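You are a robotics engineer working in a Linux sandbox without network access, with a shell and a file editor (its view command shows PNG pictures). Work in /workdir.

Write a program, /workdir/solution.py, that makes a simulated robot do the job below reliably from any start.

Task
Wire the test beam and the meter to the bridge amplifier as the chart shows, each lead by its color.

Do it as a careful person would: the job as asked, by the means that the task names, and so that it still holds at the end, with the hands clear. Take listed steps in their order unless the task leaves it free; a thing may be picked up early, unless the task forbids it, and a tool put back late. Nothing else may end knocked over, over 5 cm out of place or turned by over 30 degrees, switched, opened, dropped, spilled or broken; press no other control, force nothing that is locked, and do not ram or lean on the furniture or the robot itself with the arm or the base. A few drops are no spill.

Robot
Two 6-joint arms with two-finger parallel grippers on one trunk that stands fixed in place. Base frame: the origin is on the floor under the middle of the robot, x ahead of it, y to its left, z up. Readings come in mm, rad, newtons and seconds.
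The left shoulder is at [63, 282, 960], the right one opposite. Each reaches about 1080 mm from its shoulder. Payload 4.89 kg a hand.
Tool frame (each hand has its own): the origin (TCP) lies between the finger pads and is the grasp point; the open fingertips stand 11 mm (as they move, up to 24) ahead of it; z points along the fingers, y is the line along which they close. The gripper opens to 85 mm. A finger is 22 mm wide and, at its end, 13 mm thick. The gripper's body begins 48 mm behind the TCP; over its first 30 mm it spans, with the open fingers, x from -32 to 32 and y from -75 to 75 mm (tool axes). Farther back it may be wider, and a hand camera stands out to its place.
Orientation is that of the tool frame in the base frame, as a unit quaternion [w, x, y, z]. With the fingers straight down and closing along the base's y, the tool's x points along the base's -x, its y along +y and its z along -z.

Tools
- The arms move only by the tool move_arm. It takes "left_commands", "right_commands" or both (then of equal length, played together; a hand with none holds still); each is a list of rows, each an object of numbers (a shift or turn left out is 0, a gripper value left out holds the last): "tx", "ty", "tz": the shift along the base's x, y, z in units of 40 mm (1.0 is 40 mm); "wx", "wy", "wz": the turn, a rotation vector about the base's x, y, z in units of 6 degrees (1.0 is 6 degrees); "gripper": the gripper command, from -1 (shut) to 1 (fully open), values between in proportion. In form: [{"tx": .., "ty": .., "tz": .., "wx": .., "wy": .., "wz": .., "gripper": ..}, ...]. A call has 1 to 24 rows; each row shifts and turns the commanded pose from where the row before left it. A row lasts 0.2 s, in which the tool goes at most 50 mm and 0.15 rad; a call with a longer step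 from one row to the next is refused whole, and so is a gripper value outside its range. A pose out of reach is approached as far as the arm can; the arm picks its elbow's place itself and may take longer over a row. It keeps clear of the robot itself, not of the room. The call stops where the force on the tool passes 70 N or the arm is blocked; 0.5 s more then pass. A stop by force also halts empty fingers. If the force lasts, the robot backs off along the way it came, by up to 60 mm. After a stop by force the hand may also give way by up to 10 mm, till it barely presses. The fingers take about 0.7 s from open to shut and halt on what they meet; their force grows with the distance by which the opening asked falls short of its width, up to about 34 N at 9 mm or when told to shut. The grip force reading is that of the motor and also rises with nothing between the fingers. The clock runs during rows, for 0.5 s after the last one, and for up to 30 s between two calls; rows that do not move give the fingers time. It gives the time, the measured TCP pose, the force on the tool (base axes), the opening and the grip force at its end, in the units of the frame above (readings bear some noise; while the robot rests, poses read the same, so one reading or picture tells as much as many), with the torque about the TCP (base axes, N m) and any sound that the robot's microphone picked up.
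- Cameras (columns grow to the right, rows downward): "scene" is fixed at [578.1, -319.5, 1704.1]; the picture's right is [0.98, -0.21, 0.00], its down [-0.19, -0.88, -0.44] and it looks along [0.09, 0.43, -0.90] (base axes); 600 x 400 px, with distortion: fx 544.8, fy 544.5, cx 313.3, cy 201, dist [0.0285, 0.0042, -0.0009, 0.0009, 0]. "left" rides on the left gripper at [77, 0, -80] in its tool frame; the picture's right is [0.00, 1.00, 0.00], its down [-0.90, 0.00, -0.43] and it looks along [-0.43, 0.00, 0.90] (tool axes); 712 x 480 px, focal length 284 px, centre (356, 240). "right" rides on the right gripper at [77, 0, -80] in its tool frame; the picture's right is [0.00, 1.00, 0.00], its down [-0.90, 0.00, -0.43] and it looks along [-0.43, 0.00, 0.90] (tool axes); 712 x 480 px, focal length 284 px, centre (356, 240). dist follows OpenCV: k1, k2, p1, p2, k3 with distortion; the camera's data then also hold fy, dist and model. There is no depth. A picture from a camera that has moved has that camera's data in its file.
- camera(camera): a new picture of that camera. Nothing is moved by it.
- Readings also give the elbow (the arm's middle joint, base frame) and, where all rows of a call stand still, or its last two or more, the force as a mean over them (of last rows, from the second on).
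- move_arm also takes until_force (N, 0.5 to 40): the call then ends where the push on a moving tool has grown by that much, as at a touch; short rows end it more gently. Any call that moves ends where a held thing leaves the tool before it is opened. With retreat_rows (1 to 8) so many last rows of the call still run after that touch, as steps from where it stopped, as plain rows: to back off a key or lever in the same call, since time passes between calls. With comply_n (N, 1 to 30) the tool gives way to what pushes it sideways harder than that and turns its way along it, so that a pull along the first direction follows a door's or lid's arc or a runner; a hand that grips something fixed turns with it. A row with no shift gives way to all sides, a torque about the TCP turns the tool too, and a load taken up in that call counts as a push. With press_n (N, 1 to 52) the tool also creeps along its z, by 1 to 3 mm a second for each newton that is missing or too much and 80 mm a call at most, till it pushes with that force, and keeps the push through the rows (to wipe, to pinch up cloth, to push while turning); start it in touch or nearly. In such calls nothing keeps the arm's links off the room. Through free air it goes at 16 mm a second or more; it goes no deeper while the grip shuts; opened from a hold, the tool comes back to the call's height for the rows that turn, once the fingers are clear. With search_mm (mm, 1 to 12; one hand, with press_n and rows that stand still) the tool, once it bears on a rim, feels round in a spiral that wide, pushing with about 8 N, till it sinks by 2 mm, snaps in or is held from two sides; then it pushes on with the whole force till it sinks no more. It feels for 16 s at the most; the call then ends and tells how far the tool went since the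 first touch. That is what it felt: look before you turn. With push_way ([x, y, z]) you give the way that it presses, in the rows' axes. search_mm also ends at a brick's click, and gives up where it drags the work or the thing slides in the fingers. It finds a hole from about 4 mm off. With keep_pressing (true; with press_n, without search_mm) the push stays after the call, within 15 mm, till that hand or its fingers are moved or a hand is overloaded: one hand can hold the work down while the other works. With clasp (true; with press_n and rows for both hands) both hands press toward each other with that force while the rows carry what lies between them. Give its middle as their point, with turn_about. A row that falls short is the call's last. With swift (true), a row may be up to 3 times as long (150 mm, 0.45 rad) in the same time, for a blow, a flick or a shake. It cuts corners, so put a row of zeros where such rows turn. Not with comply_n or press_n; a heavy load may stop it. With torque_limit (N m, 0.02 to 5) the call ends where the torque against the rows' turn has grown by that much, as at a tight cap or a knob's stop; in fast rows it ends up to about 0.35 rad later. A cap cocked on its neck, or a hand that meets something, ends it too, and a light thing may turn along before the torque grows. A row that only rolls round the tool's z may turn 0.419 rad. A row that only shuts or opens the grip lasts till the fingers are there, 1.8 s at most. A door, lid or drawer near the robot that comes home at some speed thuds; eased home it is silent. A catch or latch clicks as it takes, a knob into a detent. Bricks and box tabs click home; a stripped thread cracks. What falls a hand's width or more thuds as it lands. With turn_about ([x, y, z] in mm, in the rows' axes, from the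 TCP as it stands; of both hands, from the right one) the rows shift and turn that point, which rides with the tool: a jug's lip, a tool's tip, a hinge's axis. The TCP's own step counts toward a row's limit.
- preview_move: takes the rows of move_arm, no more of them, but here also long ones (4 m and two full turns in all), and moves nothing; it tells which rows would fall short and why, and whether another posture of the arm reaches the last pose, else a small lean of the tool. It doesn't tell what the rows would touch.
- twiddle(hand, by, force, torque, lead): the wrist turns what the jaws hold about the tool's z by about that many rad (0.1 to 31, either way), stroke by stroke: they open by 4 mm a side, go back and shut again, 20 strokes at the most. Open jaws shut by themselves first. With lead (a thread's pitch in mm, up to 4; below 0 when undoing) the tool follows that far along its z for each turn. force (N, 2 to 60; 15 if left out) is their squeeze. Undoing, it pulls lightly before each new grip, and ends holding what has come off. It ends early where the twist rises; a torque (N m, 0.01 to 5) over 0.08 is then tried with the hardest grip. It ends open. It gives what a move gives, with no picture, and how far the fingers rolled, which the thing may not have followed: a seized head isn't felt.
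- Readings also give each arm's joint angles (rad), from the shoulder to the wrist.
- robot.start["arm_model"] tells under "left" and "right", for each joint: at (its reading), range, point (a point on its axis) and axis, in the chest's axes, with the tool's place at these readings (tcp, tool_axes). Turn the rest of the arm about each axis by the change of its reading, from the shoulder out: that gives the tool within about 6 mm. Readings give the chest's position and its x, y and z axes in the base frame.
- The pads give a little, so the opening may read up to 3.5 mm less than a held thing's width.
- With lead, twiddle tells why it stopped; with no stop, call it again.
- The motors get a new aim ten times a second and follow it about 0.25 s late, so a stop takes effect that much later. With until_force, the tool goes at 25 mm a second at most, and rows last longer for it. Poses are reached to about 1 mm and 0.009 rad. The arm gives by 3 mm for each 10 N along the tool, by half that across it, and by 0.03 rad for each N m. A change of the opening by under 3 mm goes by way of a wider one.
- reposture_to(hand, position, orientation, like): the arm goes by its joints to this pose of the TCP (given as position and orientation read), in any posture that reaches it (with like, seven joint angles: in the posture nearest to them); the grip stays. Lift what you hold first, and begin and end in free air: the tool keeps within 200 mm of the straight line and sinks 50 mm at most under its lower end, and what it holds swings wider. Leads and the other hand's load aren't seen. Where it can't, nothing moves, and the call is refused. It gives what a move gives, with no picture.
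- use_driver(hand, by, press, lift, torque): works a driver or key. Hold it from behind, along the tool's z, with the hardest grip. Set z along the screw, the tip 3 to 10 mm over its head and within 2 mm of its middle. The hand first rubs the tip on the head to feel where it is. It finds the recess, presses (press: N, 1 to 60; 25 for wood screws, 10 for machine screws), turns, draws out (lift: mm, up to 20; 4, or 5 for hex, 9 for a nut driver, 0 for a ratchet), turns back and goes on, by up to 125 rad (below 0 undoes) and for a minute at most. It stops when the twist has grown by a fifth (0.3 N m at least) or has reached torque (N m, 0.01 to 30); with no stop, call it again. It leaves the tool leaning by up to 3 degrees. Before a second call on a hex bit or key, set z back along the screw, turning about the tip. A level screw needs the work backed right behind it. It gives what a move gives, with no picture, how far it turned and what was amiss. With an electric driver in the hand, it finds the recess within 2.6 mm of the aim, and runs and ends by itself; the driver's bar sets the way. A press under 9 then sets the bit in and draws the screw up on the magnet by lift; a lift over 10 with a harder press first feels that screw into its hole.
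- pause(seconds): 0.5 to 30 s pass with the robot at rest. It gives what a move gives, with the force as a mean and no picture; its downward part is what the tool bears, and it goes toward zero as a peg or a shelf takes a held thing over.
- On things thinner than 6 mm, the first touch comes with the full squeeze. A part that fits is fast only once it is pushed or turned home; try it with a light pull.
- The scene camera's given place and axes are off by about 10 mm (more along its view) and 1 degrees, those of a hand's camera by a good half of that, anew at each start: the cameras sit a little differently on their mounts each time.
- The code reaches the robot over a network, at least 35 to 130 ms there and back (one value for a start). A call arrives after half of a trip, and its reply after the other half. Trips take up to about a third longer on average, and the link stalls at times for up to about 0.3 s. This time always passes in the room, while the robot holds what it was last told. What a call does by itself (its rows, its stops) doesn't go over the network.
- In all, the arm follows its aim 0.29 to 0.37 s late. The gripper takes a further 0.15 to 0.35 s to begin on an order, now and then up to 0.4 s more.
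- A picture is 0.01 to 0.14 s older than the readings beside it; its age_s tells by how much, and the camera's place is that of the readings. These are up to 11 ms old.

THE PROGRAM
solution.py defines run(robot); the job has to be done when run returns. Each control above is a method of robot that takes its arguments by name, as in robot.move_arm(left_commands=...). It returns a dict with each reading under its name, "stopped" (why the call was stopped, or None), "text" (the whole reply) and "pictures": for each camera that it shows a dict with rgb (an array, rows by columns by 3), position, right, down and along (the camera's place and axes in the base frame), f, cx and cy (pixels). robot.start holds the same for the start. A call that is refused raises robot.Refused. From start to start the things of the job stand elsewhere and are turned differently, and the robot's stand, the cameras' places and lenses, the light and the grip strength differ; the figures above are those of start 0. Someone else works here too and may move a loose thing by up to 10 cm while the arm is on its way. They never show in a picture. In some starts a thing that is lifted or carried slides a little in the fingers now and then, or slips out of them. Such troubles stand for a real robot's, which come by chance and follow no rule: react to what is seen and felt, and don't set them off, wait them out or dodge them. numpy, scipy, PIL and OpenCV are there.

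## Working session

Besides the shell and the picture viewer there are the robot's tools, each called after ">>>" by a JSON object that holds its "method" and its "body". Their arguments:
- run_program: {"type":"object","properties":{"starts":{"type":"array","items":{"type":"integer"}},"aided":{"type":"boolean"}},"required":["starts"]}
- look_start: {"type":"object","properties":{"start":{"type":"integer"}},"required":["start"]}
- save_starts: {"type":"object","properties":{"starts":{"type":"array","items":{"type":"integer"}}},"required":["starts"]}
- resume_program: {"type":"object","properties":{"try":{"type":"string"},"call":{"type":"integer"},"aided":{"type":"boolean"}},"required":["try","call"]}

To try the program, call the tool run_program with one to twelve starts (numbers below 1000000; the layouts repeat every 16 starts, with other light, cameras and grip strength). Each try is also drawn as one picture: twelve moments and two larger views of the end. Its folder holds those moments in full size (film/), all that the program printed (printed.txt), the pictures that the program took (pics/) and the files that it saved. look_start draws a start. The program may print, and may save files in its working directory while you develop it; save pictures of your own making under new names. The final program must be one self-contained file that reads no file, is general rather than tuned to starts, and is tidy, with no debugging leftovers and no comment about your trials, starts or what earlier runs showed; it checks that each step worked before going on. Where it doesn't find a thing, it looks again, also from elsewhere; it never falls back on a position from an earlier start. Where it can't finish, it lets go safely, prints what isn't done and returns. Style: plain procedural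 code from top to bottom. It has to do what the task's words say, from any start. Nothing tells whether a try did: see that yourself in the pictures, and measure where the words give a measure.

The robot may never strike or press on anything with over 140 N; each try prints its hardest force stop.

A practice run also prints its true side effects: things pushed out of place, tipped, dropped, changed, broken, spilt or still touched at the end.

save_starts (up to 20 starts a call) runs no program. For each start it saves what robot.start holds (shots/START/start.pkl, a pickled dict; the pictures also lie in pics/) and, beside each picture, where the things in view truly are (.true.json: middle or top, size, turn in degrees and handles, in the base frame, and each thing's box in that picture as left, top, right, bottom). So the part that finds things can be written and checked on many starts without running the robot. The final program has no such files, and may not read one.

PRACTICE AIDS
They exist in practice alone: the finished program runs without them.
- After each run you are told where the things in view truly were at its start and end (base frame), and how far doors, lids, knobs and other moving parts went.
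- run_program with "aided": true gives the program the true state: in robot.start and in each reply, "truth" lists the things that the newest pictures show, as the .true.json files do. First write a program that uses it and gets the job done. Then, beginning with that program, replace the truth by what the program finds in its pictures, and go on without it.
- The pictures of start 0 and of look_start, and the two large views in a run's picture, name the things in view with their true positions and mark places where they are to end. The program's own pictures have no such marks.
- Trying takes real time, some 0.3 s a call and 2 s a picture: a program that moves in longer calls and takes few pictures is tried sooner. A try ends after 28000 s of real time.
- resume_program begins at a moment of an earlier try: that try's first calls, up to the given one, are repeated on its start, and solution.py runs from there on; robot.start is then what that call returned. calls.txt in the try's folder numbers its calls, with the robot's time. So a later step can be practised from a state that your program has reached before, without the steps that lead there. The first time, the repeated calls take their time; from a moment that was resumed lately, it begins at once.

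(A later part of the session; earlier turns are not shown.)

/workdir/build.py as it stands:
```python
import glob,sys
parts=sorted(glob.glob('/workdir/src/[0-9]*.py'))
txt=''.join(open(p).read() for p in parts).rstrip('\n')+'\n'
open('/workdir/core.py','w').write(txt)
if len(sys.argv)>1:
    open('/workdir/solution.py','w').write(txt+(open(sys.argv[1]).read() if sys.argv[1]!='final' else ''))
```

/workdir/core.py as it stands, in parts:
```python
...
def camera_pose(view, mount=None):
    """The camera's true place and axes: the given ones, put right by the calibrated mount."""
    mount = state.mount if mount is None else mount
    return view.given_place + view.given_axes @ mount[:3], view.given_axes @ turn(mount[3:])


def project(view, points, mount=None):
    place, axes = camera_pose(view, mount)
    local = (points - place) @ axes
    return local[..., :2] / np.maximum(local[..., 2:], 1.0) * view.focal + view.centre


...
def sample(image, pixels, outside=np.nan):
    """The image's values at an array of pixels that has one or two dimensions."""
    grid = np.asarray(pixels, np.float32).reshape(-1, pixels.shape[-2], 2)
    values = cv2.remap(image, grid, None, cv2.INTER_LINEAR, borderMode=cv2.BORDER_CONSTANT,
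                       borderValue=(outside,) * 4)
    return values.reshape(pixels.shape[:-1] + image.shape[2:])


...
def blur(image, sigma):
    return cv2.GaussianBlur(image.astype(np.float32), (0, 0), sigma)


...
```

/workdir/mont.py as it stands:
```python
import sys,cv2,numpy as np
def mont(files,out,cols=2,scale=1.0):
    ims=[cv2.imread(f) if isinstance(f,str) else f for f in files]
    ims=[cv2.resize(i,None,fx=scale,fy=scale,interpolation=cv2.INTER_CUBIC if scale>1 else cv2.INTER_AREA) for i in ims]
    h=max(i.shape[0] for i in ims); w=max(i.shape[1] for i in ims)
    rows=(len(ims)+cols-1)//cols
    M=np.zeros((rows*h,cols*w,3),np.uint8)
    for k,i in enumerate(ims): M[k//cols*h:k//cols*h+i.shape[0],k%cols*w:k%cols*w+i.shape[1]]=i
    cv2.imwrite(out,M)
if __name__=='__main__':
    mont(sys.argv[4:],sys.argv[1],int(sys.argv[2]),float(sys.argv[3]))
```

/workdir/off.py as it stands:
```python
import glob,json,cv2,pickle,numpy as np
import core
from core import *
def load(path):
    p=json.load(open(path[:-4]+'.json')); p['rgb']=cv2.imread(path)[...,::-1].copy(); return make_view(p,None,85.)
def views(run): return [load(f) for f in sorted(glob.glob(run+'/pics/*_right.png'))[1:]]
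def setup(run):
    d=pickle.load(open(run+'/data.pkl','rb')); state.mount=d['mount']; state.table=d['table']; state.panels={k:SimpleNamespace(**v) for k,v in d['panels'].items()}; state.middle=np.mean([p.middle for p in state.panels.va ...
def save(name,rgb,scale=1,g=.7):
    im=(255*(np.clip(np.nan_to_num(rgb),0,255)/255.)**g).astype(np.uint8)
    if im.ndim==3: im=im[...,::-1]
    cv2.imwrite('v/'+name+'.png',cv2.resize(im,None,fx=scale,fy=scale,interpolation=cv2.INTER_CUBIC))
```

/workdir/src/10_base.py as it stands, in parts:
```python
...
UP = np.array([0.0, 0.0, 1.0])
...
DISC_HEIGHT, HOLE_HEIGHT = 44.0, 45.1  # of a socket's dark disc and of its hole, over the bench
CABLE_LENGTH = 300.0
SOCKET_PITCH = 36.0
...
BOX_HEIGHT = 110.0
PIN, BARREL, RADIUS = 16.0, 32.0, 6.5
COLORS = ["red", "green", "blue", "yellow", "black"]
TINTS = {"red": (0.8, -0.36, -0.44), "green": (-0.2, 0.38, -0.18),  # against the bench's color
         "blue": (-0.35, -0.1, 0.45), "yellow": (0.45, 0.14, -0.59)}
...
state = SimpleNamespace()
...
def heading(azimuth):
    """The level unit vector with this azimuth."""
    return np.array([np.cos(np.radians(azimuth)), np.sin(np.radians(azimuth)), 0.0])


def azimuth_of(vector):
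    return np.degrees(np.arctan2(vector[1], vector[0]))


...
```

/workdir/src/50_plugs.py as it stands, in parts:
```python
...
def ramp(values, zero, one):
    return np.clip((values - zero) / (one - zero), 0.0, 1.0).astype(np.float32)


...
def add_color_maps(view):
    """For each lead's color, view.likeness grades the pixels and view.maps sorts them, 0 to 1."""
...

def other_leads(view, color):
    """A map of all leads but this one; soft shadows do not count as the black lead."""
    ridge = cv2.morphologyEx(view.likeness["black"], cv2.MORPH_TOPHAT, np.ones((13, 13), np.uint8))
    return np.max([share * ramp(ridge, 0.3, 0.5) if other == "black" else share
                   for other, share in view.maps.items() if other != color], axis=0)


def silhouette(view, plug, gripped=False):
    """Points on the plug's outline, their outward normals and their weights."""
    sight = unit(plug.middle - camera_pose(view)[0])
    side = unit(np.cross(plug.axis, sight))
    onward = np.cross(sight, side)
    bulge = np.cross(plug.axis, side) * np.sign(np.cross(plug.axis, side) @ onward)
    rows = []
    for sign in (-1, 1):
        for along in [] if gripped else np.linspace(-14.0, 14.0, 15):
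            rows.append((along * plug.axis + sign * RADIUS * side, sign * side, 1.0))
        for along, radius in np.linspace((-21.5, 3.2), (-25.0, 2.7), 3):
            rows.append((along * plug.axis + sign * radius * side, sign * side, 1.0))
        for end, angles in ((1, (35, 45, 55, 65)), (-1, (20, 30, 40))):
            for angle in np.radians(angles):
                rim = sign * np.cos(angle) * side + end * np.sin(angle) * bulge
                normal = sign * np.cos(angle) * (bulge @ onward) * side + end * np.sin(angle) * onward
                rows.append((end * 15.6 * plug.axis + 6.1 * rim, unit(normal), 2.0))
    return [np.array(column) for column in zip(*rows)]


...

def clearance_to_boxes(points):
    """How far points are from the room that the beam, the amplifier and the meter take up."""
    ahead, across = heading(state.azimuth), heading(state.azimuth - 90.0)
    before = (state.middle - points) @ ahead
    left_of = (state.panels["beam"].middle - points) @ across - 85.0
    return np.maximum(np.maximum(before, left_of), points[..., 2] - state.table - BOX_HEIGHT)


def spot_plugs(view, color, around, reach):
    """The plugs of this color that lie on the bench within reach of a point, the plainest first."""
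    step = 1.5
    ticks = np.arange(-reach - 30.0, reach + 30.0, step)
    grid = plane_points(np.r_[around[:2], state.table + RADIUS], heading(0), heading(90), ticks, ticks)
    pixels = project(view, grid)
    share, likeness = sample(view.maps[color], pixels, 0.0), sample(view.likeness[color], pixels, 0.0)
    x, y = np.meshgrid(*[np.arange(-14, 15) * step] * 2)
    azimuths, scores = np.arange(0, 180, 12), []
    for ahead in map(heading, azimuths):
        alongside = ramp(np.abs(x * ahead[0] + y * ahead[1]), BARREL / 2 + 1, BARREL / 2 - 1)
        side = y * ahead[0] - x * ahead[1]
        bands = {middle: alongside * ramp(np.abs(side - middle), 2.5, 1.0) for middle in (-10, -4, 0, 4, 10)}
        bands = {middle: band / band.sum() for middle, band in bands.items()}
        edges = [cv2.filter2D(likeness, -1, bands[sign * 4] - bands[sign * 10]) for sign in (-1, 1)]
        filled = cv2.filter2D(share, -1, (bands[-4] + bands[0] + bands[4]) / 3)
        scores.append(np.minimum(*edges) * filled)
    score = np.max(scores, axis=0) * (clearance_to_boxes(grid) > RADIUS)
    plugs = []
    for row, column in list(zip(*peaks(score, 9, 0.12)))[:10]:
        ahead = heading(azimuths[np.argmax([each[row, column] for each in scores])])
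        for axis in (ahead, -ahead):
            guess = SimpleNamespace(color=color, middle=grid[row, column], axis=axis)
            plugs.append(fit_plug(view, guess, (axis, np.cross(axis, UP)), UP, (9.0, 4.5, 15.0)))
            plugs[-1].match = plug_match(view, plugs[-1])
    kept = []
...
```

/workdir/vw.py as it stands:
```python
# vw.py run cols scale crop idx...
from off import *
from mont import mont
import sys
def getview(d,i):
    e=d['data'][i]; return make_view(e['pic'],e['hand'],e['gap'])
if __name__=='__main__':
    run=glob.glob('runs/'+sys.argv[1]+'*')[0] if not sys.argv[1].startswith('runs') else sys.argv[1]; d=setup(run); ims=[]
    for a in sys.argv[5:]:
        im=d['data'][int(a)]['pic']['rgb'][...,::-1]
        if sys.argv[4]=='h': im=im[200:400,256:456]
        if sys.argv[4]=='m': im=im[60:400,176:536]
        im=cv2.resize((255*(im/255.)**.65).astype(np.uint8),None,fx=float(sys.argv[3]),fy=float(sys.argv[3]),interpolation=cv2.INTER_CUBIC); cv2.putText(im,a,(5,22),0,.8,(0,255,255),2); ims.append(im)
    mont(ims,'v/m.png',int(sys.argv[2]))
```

View /workdir/v/m.png

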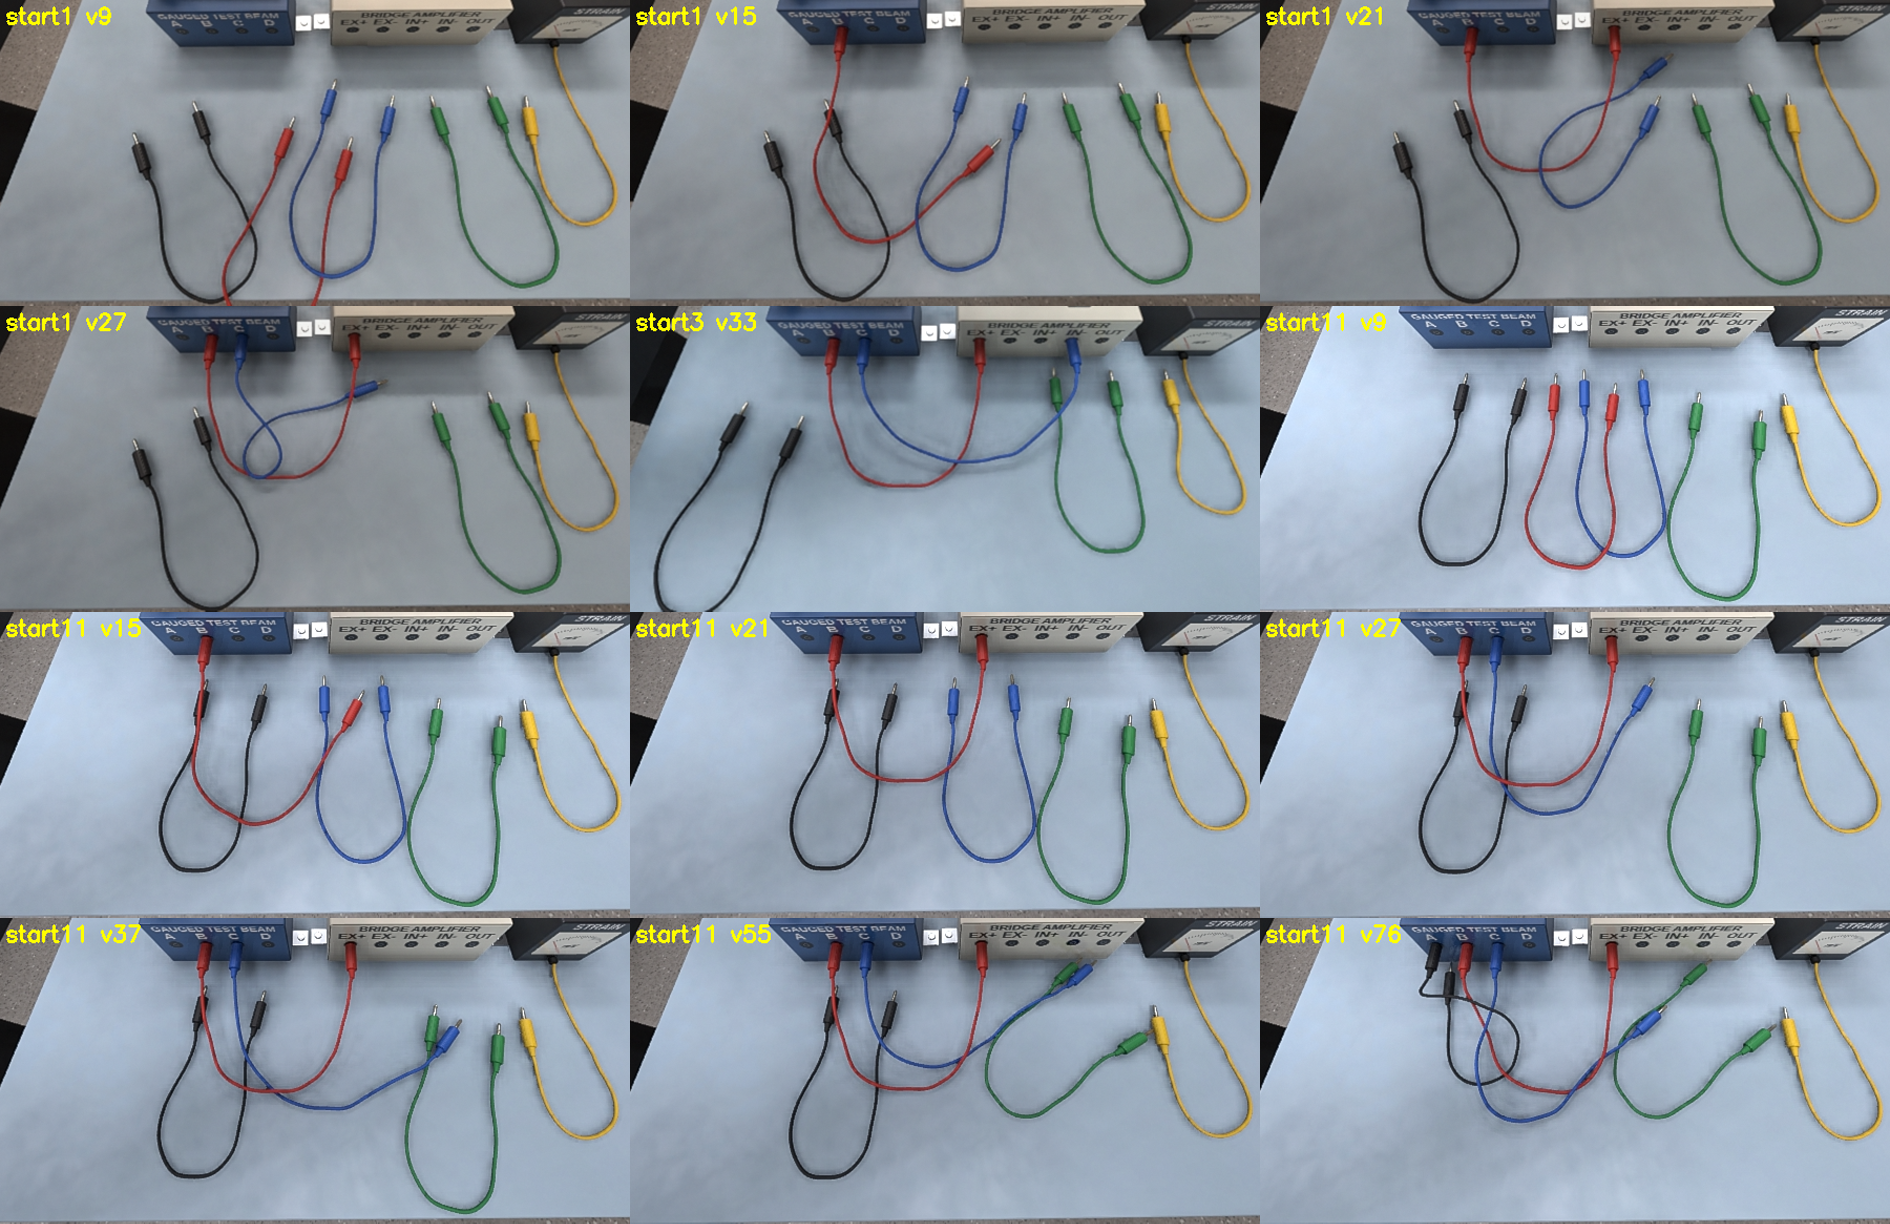

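```bash
cd /workdir && python3 - <<'EOF'
p='/workdir/src/50_plugs.py'; s=open(p).read()
old=s[s.index("def other_leads"):s.index("def silhouette")]
s=s.replace(old,"")
s=s.replace('''    score = np.max(scores, axis=0) * (clearance_to_boxes(grid) > RADIUS)''','''    score = np.max(scores, axis=0) * (clearance_to_boxes(grid) > RADIUS) * (before_panels(grid) > -25.0)''')
old=s[s.index("def clearance_to_boxes"):s.index("def spot_plugs")]
s=s.replace(old,'''def before_panels(points):
    return (state.middle - points) @ heading(state.azimuth)


def clearance_to_boxes(points):
    """How far points are from the room that the beam, the amplifier and the meter take up."""
    left_of = (state.panels["beam"].middle - points) @ heading(state.azimuth - 90.0) - 85.0
    return np.max([before_panels(points), left_of, points[..., 2] - state.table - BOX_HEIGHT], axis=0)


''')
s+='''

# ---------------------------------------------------------------- cables in pictures

def cable_map(view, color):
    """The lead's color map; for black without the soft shadows, which are not thin."""
    if color != "black":
        return view.maps[color]
    ridge = cv2.morphologyEx(view.likeness[color], cv2.MORPH_TOPHAT, np.ones((9, 9), np.uint8))
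    return ramp(ridge, 0.15, 0.45) * view.clear * (1 - np.max([view.maps[other] for other in TINTS], axis=0))


def trace_cable(view, plug, length=170.0):
    """Points every 5 mm along the cable from the plug's sleeve on, as they show against the bench."""
    own = cable_map(view, plug.color)
    guide = np.maximum(blur(own, 0.8), 0.35 * np.max([view.maps[color] for color in TINTS], axis=0))
    points, azimuth, blind = [plug.middle - SLEEVE_END * plug.axis], azimuth_of(-plug.axis), 0
    turns, reaches = np.arange(-36.0, 37.0, 3.0), np.arange(3.0, 22.0, 2.0)
    while len(points) * 5.0 <= length and blind < 7:
        level = points[-1] - 0.4 * (points[-1][2] - state.table - CABLE_RADIUS) * UP
        rays = np.array([heading(azimuth + each) for each in turns])
        support = sample(guide, project(view, level + rays[:, None] * reaches[:, None]), 0.0)
        best = np.argmax(support @ (1 / (reaches + 10)) - 0.0006 * np.abs(turns))
        azimuth += turns[best]
        points.append(level + 5.0 * rays[best])
        blind = 0 if sample(guide, project(view, points[-1][None]), 0.0)[0] > 0.4 else blind + 1
    return np.array(points[:len(points) - blind])


def lies_under(view, plug, color):
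    """Whether a lead of this color crosses over the plug's cable."""
    pixels = project(view, trace_cable(view, plug))
    pixels = np.concatenate([pixels, (pixels[1:] + pixels[:-1]) / 2])
    return np.any((sample(cable_map(view, color), pixels, 0.0) > 0.6)
                  & (sample(cable_map(view, plug.color), pixels, 0.0) < 0.3))


def obstacles(view, plug, cable):
    """A map of all that is not bare bench, but for this plug and its cable."""
    dark = blur(view.likeness["black"], 0.5)
    slope = np.hypot(cv2.Sobel(dark, -1, 1, 0), cv2.Sobel(dark, -1, 0, 1)) / 8
    things = np.max([ramp(slope, 0.09, 0.15), 1 - view.clear] + [view.maps[color] for color in TINTS], axis=0)
    for points, radius in ((plug.middle + np.outer([-16.0, 14.0], plug.axis), RADIUS + 1.0),
                           (plug.middle + np.outer([-SLEEVE_END, BARREL], plug.axis), 4.0), (cable, 3.0)):
        scale = view.focal / ((points.mean(0) - camera_pose(view)[0]) @ camera_pose(view)[1][:, 2])
        cv2.polylines(things, [np.int32(np.round(project(view, points)))], False, 0.0, int(2 * radius * scale + 6))
    return np.max([things] + [view.maps[color] for color in TINTS if color != plug.color], axis=0)
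'''
open(p,'w').write(s)
p='/workdir/src/10_base.py'; s=open(p).read()
s=s.replace("CABLE_LENGTH = 300.0","CABLE_LENGTH, CABLE_RADIUS = 300.0, 2.0\nSLEEVE_END = 25.0  # behind the barrel's middle")
open(p,'w').write(s)
EOF
python3 build.py; cat > t9.py <<'EOF'
from off import *
from vw import getview
from mont import mont
import sys
ims=[]
for run,i in [a.split(':') for a in sys.argv[1:]]:
    d=setup(glob.glob('runs/'+run)[0]); v=add_color_maps(getview(d,int(i))); im=np.uint8(v.rgb[...,::-1]).copy(); txt=''
    ps=[p for c in COLORS for p in spot_plugs(v,c,state.middle-130*heading(90),430)]
    ob=obstacles(v,ps[0],trace_cable(v,ps[0])); im[ob>.5]=im[ob>.5]*.6+np.array([255,0,255])*.4
    im=cv2.resize(im,None,fx=1.3,fy=1.3)
    for p in ps:
        for q in project(v,trace_cable(v,p))*1.3: cv2.circle(im,tuple(int(x) for x in q.round()),1,(255,255,255),-1)
        txt+=''.join(' %s<%s'%(p.color[:3],c[:3]) for c in COLORS if c!=p.color and lies_under(v,p,c))
    im=im[390::-1,::-1].copy(); cv2.putText(im,run+txt,(5,22),0,.7,(0,255,255),2); ims.append(im)
mont(ims,'v/m.png',2)
EOF
python3 t9.py 010_start1:9 010_start11:9 010_start12:9 010_start9:9 008_start23:1 010_start11:55 010_start11:56 008_start30:1
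```

```text
(no output)
```

View /workdir/v/m.png

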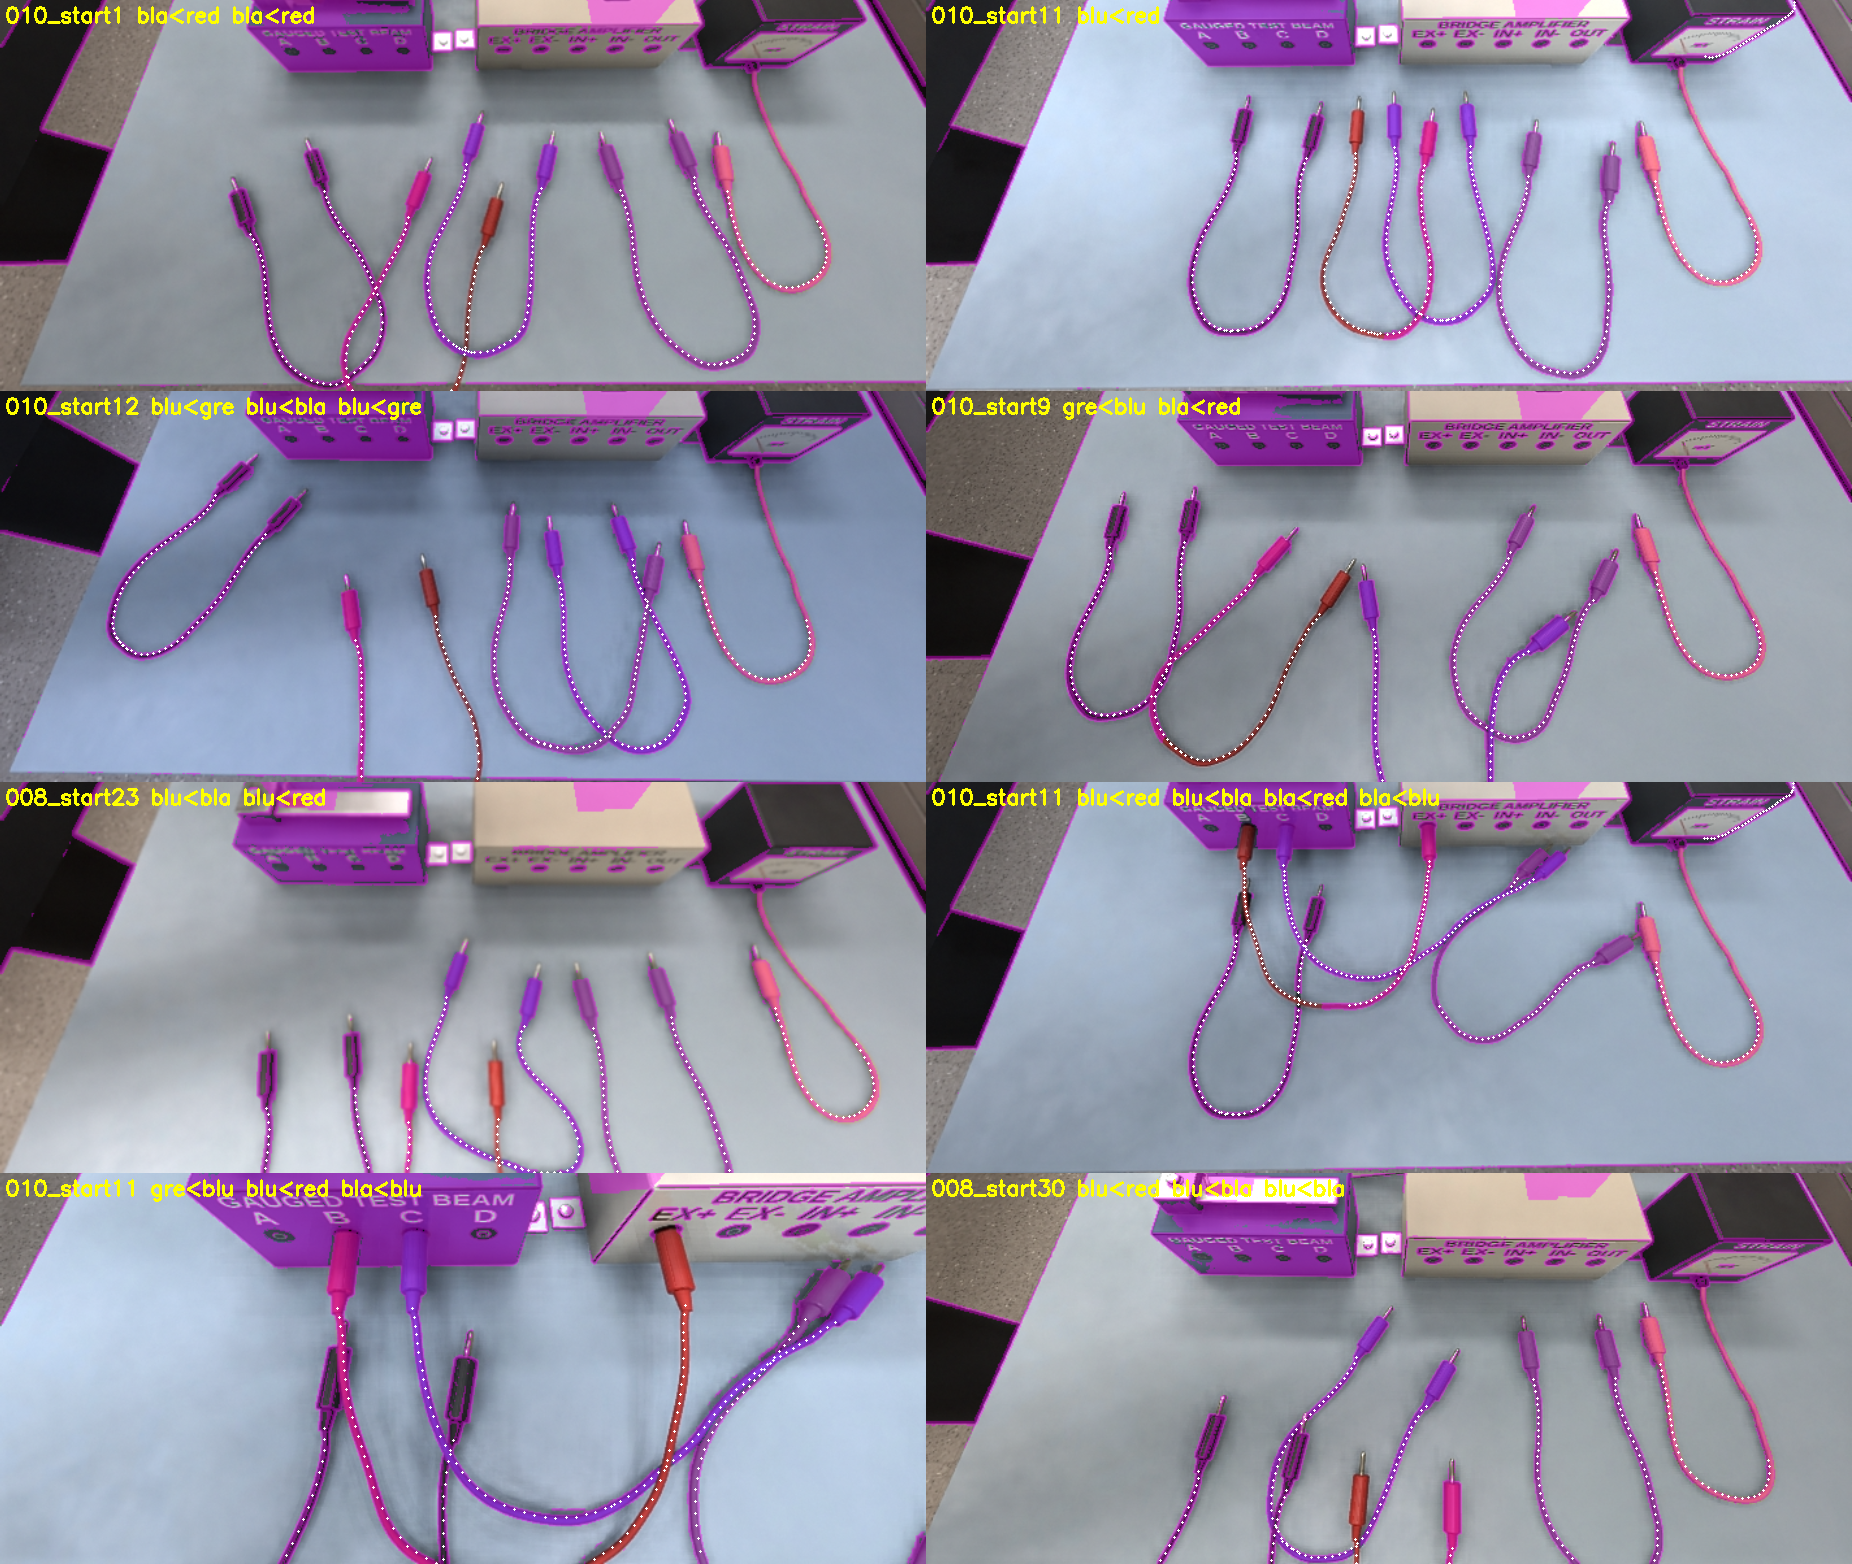

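```bash
cd /workdir && ls && ls src && cat build.py dev_log.py && cat src/10_base.py src/20_motion.py src/30_camera.py
```

```text
__pycache__
build.py
core.py
dev_collect.py
dev_log.py
devlib.py
m1.py
mont.py
off.py
pics
runs
shots
sm.py
solution.py
src
start0
t1.py
t2.py
t3.py
t4.py
t5.py
t6.py
t7.py
t8.py
t9.py
v
vw.py
10_base.py
20_motion.py
30_camera.py
40_sockets.py
45_survey.py
50_plugs.py
60_pick.py
70_insert.py
90_job.py
import glob,sys
parts=sorted(glob.glob('/workdir/src/[0-9]*.py'))
txt=''.join(open(p).read() for p in parts).rstrip('\n')+'\n'
open('/workdir/core.py','w').write(txt)
if len(sys.argv)>1:
    open('/workdir/solution.py','w').write(txt+(open(sys.argv[1]).read() if sys.argv[1]!='final' else ''))


# ---- development only
import pickle as _pk
_LOG=[]; _VIEWS=[]
def _fmt(x):
    if isinstance(x,(float,np.floating)): return '%.2f'%x if abs(x)<10 else '%.1f'%x
    if isinstance(x,np.ndarray): return '['+' '.join(_fmt(float(y)) for y in x.ravel())+']'
    if isinstance(x,(tuple,list)): return '('+' '.join(_fmt(y) for y in x)+')'
    return str(x)
def note(*a):
    print('c%d t%.0f v%d'%(state.robot.n,state.reply['clock'],len(_VIEWS)-1),*[_fmt(x) for x in a])
class _Proxy:
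    def __init__(s,r): s.r=r; s.n=0; s.start=r.start; s.Refused=r.Refused; s.last=None
    def __getattr__(s,k):
        f=getattr(s.r,k)
        def g(*a,**kw):
            out=f(*a,**kw)
            if k!='preview_move': s.n+=1
            if k=='camera': s.last=out
            elif k=='move_arm':
                F=np.linalg.norm(out['right_wrist_force']); h=[l for l in out['text'].splitlines() if l.startswith('heard')]
                if (out['stopped'] and 'until_force' not in kw) or F>30 or (h and 'snap' not in h[0]): print('c%d !! stop'%s.n,out['stopped'],out['right_wrist_force'],h)
                _LOG.append((s.n,out['clock'],out['right_position'],out['right_wrist_force'],out['right_finger_gap'],out['stopped']))
            return out
        return g
_look=look
def look():
    v=_look(); r=state.robot.last
    _VIEWS.append(dict(pic=r['pictures']['right'],hand=v.hand,gap=v.gap,truth=r.get('truth'),n=state.robot.n))
    return v
_run=run
def run(robot):
    try: _run(_Proxy(robot))
    finally:
        _pk.dump(dict(data=_VIEWS,log=_LOG,mount=state.mount,panels={k:vars(v) for k,v in state.panels.items()},table=state.table),open('data.pkl','wb'))
"""Wire the test beam and the meter to the bridge amplifier as the chart shows.

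The right hand does the work and all the looking. It finds the sockets and calibrates its
camera on them, reads the chart, and then picks each plug off the table and pushes it home.
Lengths are in mm, forces in N; angles are in degrees unless they are rotation vectors.
"""
from types import SimpleNamespace

import cv2
import numpy as np
from scipy.optimize import least_squares, linear_sum_assignment
from scipy.spatial.transform import Rotation

UP = np.array([0.0, 0.0, 1.0])

# The equipment.
BENCH_HEIGHT = 740.0  # a first guess only: the real height is measured
DISC_HEIGHT, HOLE_HEIGHT = 44.0, 45.1  # of a socket's dark disc and of its hole, over the bench
CABLE_LENGTH, CABLE_RADIUS = 300.0, 2.0
SLEEVE_END = 25.0  # behind the barrel's middle
SOCKET_PITCH = 36.0
SOCKET_COUNT = {"beam": 4, "amplifier": 5}
BOX_HEIGHT = 110.0
PIN, BARREL, RADIUS = 16.0, 32.0, 6.5
COLORS = ["red", "green", "blue", "yellow", "black"]
TINTS = {"red": (0.8, -0.36, -0.44), "green": (-0.2, 0.38, -0.18),  # against the bench's color
         "blue": (-0.35, -0.1, 0.45), "yellow": (0.45, 0.14, -0.59)}

# The hand, in its tool frame.
FINGER_TIP, FINGER_HALF_WIDTH, FINGER_THICKNESS = 24.3, 11.0, 13.0
FINGER_LIFT = 1.2  # the fingertips shut this high over the bench
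FINGER_ROW = 285  # the hand shows in its own camera's pictures below this row
CAMERA_PLACE = np.array([77.0, 0.0, -80.0])
CLEAR_SIGHT = np.array([-0.34, 0.0, 0.94])  # a line of sight that passes the fingers

state = SimpleNamespace()


# ---------------------------------------------------------------- geometry

def unit(vector):
    return vector / np.linalg.norm(vector)


def heading(azimuth):
    """The level unit vector with this azimuth."""
    return np.array([np.cos(np.radians(azimuth)), np.sin(np.radians(azimuth)), 0.0])


def azimuth_of(vector):
    return np.degrees(np.arctan2(vector[1], vector[0]))


def wrap(angle):
    return (angle + 180.0) % 360.0 - 180.0


def turn(vector):
    return Rotation.from_rotvec(vector).as_matrix()


def turn_between(start, end):
    return Rotation.from_matrix(end @ start.T).as_rotvec()


def hand_axes(azimuth, tilt, roll=0.0):
    """Fingers down and tilted toward the azimuth, camera behind them; rolled about the azimuth."""
    ahead, angle = heading(azimuth), np.radians(tilt)
    z = np.sin(angle) * ahead - np.cos(angle) * UP
    x = -np.cos(angle) * ahead - np.sin(angle) * UP
    return turn(ahead * np.radians(roll)) @ np.column_stack([x, np.cross(z, x), z])


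# ---------------------------------------------------------------- motion

def reading(name):
    return state.reply["right_" + name]


def measured_pose(hand="right"):
    w, x, y, z = state.reply[hand + "_orientation"]
    return (np.array(state.reply[hand + "_position"], float),
            Rotation.from_quat([x, y, z, w]).as_matrix())


def shoulder_place():
    return np.add(state.robot.start["chest position"], state.robot.start["arm_model"]["right"]["point"][0])


def spare_reach(position, axes):
    """How much farther the right arm's upper arm and forearm could stretch at this pose."""
    joints = np.array(state.robot.start["arm_model"]["right"]["point"], float)
    pitch_axis = np.array(state.robot.start["arm_model"]["right"]["axis"][1], float)
    tcp = np.array(state.robot.start["arm_model"]["right"]["tcp"], float)
    links = [joints[3] - joints[1], joints[4] - joints[3]]
    length = sum(np.linalg.norm(np.cross(link, pitch_axis)) for link in links)
    side_step = (joints[5] - joints[0]) @ pitch_axis
    wrist_link = np.linalg.norm(np.cross(joints[6] - joints[5], unit(tcp - joints[6])))
    tool_length = abs((tcp - joints[5]) @ unit(tcp - joints[6]))
    wrist = position - axes[:, 2] * tool_length - shoulder_place()
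    swing = azimuth_of(wrist) - np.degrees(np.arcsin(side_step / np.hypot(*wrist[:2])))
    across = heading(swing + 90.0)
    elbow_end = wrist - across * side_step - unit(np.cross(axes[:, 2], across)) * wrist_link
    return length - np.linalg.norm(elbow_end)


def make_rows(shift, spin, step, opening=None):
    count = max(1, int(np.ceil(max(np.linalg.norm(shift) / step, np.linalg.norm(spin) / 0.13))))
    values = np.r_[shift / 40.0, np.degrees(spin) / 6.0] / count
    row = dict(zip(("tx", "ty", "tz", "wx", "wy", "wz"), map(float, values)))
    if opening is not None:
        row["gripper"] = opening / 42.5 - 1.0
    return [row] * count


def play(rows, **options):
    """Play rows with the right hand; tells whether they all ran."""
    state.heard = ""
    for first in range(0, len(rows), 24):
        state.reply = state.robot.move_arm(right_commands=rows[first:first + 24], **options)
        state.heard += "".join(line for line in state.reply["text"].splitlines() if line.startswith("heard"))
        if state.reply["stopped"]:
            return False
    return True


def move(position, axes=None, step=40.0, opening=None, **options):
    """Go in a straight line and come to rest; tells whether the hand went all the way.

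    The arm scatters by a millimetre about its commanded pose, so that pose is tracked as the
    mean of the readings since the last stop, and moves are reckoned from it.
    """
    start, start_axes = state.aim
    axes = start_axes if axes is None else axes
    rows = make_rows(position - start, turn_between(start_axes, axes), step, opening)
    arrived = play(rows + [{}], **options)
    place, place_axes = measured_pose()
    loaded = np.linalg.norm(reading("wrist_force")) > 3.0
    if not arrived or (not loaded and np.linalg.norm(place - position) > 3.0):
        state.aim, state.aim_count = (place, place_axes), 1
    elif loaded:
        state.aim = (position, axes)
    else:
        state.aim_count += 1
        share = 1.0 / min(state.aim_count, 8)
        state.aim = (position + share * (place - position),
                     turn(share * turn_between(axes, place_axes)) @ axes)
    return arrived


def shift(offset, **options):
    return move(state.aim[0] + offset, **options)


def set_fingers(opening):
    play([{"gripper": opening / 42.5 - 1.0}])
    return reading("finger_gap")


def park_left_hand():
    """Lift the left hand and draw it back to its own side, clear of the work and the chart."""
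    for goal in (None, np.array([430.0, 430.0, 1180.0])):
        place = measured_pose("left")[0]
        goal = np.array([place[0], place[1], 1180.0]) if goal is None else goal
        rows = make_rows(goal - place, np.zeros(3), 45.0)
        state.reply = state.robot.move_arm(left_commands=rows)


# ---------------------------------------------------------------- pictures

def make_view(picture, hand, gap):
    given_axes = np.column_stack([picture["right"], picture["down"], picture["along"]])
    return SimpleNamespace(rgb=picture["rgb"].astype(np.float32), hand=hand, gap=gap,
                           given_place=np.array(picture["position"], float),
                           given_axes=Rotation.from_matrix(given_axes).as_matrix(),
                           focal=picture["f"], centre=np.array([picture["cx"], picture["cy"]]))


def look():
    play([{}])
    picture = state.robot.camera(camera="right")["pictures"]["right"]
    return make_view(picture, measured_pose(), reading("finger_gap"))


def camera_pose(view, mount=None):
    """The camera's true place and axes: the given ones, put right by the calibrated mount."""
    mount = state.mount if mount is None else mount
    return view.given_place + view.given_axes @ mount[:3], view.given_axes @ turn(mount[3:])


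def project(view, points, mount=None):
    place, axes = camera_pose(view, mount)
    local = (points - place) @ axes
    return local[..., :2] / np.maximum(local[..., 2:], 1.0) * view.focal + view.centre


def back_project(view, pixels, height):
    """The points at this height that show at these pixels."""
    place, axes = camera_pose(view)
    flat = (np.asarray(pixels) - view.centre) / view.focal
    rays = np.concatenate([flat, np.ones_like(flat[..., :1])], -1) @ axes.T
    return place + rays * (height - place[2]) / rays[..., 2:]


def sample(image, pixels, outside=np.nan):
    """The image's values at an array of pixels that has one or two dimensions."""
    grid = np.asarray(pixels, np.float32).reshape(-1, pixels.shape[-2], 2)
    values = cv2.remap(image, grid, None, cv2.INTER_LINEAR, borderMode=cv2.BORDER_CONSTANT,
                       borderValue=(outside,) * 4)
    return values.reshape(pixels.shape[:-1] + image.shape[2:])


def plane_points(origin, across, down, columns, rows):
    """A grid of points in a plane, to draw a true-to-scale picture of it."""
    return origin + rows[:, None, None] * down + columns[None, :, None] * across


def blur(image, sigma):
    return cv2.GaussianBlur(image.astype(np.float32), (0, 0), sigma)


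def peaks(score, size, least):
    """Rows and columns of the local maxima, the highest first."""
    rows, columns = np.nonzero((score >= cv2.dilate(score, np.ones((size, size)))) & (score > least))
    order = np.argsort(-score[rows, columns])
    return rows[order], columns[order]
```

```bash
cd /workdir && cat src/40_sockets.py src/45_survey.py
```

```text
# ---------------------------------------------------------------- sockets

def socket_places(panel):
    """A panel's sockets, from left to right as one faces it."""
    steps = (np.arange(panel.count) - (panel.count - 1) / 2) * SOCKET_PITCH
    return panel.middle + steps[:, None] * heading(panel.azimuth - 90.0)


def spot_panels(view):
    """Rough panels: even rows of dark discs, four on blue and five on a pale ground."""
    place, axes = camera_pose(view)
    ahead = heading(azimuth_of(axes[:, 2]))
    across, height = np.cross(ahead, UP), BENCH_HEIGHT + DISC_HEIGHT
    grid = plane_points(np.r_[place[:2], height], across, ahead,
                        np.arange(-480, 480, 1.5), np.arange(150, 750, 2.0))
    light = np.log(blur(view.rgb.max(2), 0.5) + 5)
    spokes = [np.cos(a) * across + np.sin(a) * UP for a in np.radians(np.arange(0, 360, 30))]
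    inner = np.array([sample(light, project(view, grid + 5.0 * spoke)) for spoke in spokes])
    outer = np.array([sample(light, project(view, grid + 10.5 * spoke)) for spoke in spokes])
    score = np.nan_to_num(outer.mean(0) - inner.mean(0) - 1.5 * outer.std(0) - inner.std(0), nan=-1)
    rows, columns = (index[:80] for index in peaks(score, 9, 0.03))
    spots, scores = grid[rows, columns], score[rows, columns]
    ground = np.log(sample(view.rgb + 5, project(view, spots - 14.0 * UP), 5.0))
    is_blue = ground[:, 2] - ground[:, 0] > 0.45
    panels = {}
    for name, count in SOCKET_COUNT.items():
        own = is_blue == (name == "beam")
        points, weights, best = spots[own], scores[own], 0.0
        for first in points:
            for last in points:
                scale = SOCKET_PITCH * (count - 1) / max(np.linalg.norm(last - first), 1.0)
                if not 0.8 < scale < 1.25 or unit(last - first) @ across < 0.7:
                    continue
                misses = np.linalg.norm(np.linspace(first, last, count)[:, None] - points, axis=2)
                total = weights[misses.argmin(1)].sum()
                if misses.min(1).max() < 4.5 and total > best:
                    best = total
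                    panels[name] = SimpleNamespace(
                        count=count, middle=place + ((first + last) / 2 - place) * scale,
                        azimuth=azimuth_of(last - first) + 90.0)
    return panels


def find_socket(view, guess, azimuth, leeway):
    """The pixel of the socket within this leeway of the guess, or None."""
    step, across = 0.25, heading(azimuth - 90.0)
    ticks = np.arange(-10.0, 10.1, step)
    radius = np.hypot(*np.meshgrid(ticks, ticks))
    model = blur((radius > 7.5) + 0.7 * ((radius > 2.3) & (radius < 3.1)), 0.7 / step)
    ticks = np.arange(-10.0 - leeway, 10.1 + leeway, step)
    patch = sample(view.rgb.max(2), project(view, plane_points(guess, across, UP, ticks, ticks)))
    if np.isnan(patch).any():
        return None
    match = cv2.matchTemplate(patch, model, cv2.TM_CCOEFF_NORMED)
    _, quality, _, (column, row) = cv2.minMaxLoc(match)
    if quality < 0.8 or not (0 < row < len(match) - 1 and 0 < column < len(match) - 1):
        return None
    offset = []
    for index, (low, top, high) in ((column, match[row, column - 1:column + 2]),
                                    (row, match[row - 1:row + 2, column])):
        offset.append((index + 0.5 * (low - high) / (low - 2 * top + high)) * step - leeway)
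    return project(view, guess + offset[0] * across + offset[1] * UP)


def sight_sockets(view, leeway):
    """(view, panel name, index, pixel) of each socket that shows plainly."""
    sightings, place = [], camera_pose(view)[0]
    for name, panel in state.panels.items():
        for index, socket in enumerate(socket_places(panel)):
            if unit(socket - place) @ heading(panel.azimuth) > 0.5:
                pixel = find_socket(view, socket, panel.azimuth, leeway)
                if pixel is not None:
                    sightings.append((view, name, index, pixel))
    return sightings


def calibrate(sightings):
    """Fit the camera's mount and both panels to the sightings; gives each sighting's miss."""
    def unpack(values):
        return {name: SimpleNamespace(count=SOCKET_COUNT[name], middle=own[:3], azimuth=own[3])
                for name, own in zip(SOCKET_COUNT, values[6:].reshape(2, 4))}

    def misses(values):
        sockets = {name: socket_places(panel) for name, panel in unpack(values).items()}
        errors = [project(view, sockets[name][index], values[:6]) - pixel
                  for view, name, index, pixel in sightings]
        return np.r_[np.ravel(errors), values[:3] / 20.0, values[3:6] / 0.04,
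                     (values - first)[6:] / 200.0]

    first = np.concatenate([state.mount] + [np.r_[state.panels[name].middle, state.panels[name].azimuth]
                                            for name in SOCKET_COUNT])
    fit = least_squares(misses, first, loss="soft_l1", f_scale=0.3, x_scale="jac")
    state.mount, state.panels = fit.x[:6], unpack(fit.x)
    state.table = np.mean([panel.middle[2] for panel in state.panels.values()]) - DISC_HEIGHT
    return np.linalg.norm(fit.fun[:2 * len(sightings)].reshape(-1, 2), axis=1)


def aim_camera(target, azimuth, tilt, distance, roll=0.0):
    """The hand's pose that shows the target at this distance, clear of the fingers."""
    axes = hand_axes(azimuth, tilt, roll)
    return target - axes @ (CAMERA_PLACE + distance * CLEAR_SIGHT), axes


def survey():
    """Find both panels, then calibrate the camera on their sockets from several sides."""
    state.mount, state.panels = np.zeros(6), {}
    for x, y, z in ((620, -210, 1010), (620, -130, 960), (500, -260, 960), (740, -260, 960),
                    (620, -340, 1010), (620, -40, 1060)):
        move(np.array([x, y, z], float), hand_axes(90, 30), opening=85.0)
        view = look()
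        state.panels.update(spot_panels(view))
        if len(state.panels) == 2:
            break
    else:
        return False
    beam, amplifier = state.panels["beam"], state.panels["amplifier"]
    between = (socket_places(beam)[-1] + socket_places(amplifier)[0]) / 2
    views, sightings = [], []
    for target, slew, tilt, distance, roll in (
            (between, 0, 45, 260, 0), (amplifier.middle, -35, 40, 190, 0),
            (amplifier.middle, 0, 55, 170, 25), (amplifier.middle, 30, 35, 190, 0),
            (beam.middle, 35, 40, 190, 0), (beam.middle, 0, 55, 170, -25),
            (beam.middle, -30, 35, 190, 0), (between - 60 * heading(beam.azimuth), 0, 15, 190, 0)):
        move(*aim_camera(target, beam.azimuth + slew, tilt, distance, roll))
        views.append(look())
        sightings += sight_sockets(views[-1], 10.0)
        if sightings:
            calibrate(sightings)
    sightings = [each for view in views for each in sight_sockets(view, 3.0)]
    misses = calibrate(sightings)
    print(f"{len(sightings)} sockets sighted, median miss {np.median(misses):.2f} px")
    return len(sightings) >= 20 and np.median(misses) < 0.6
```

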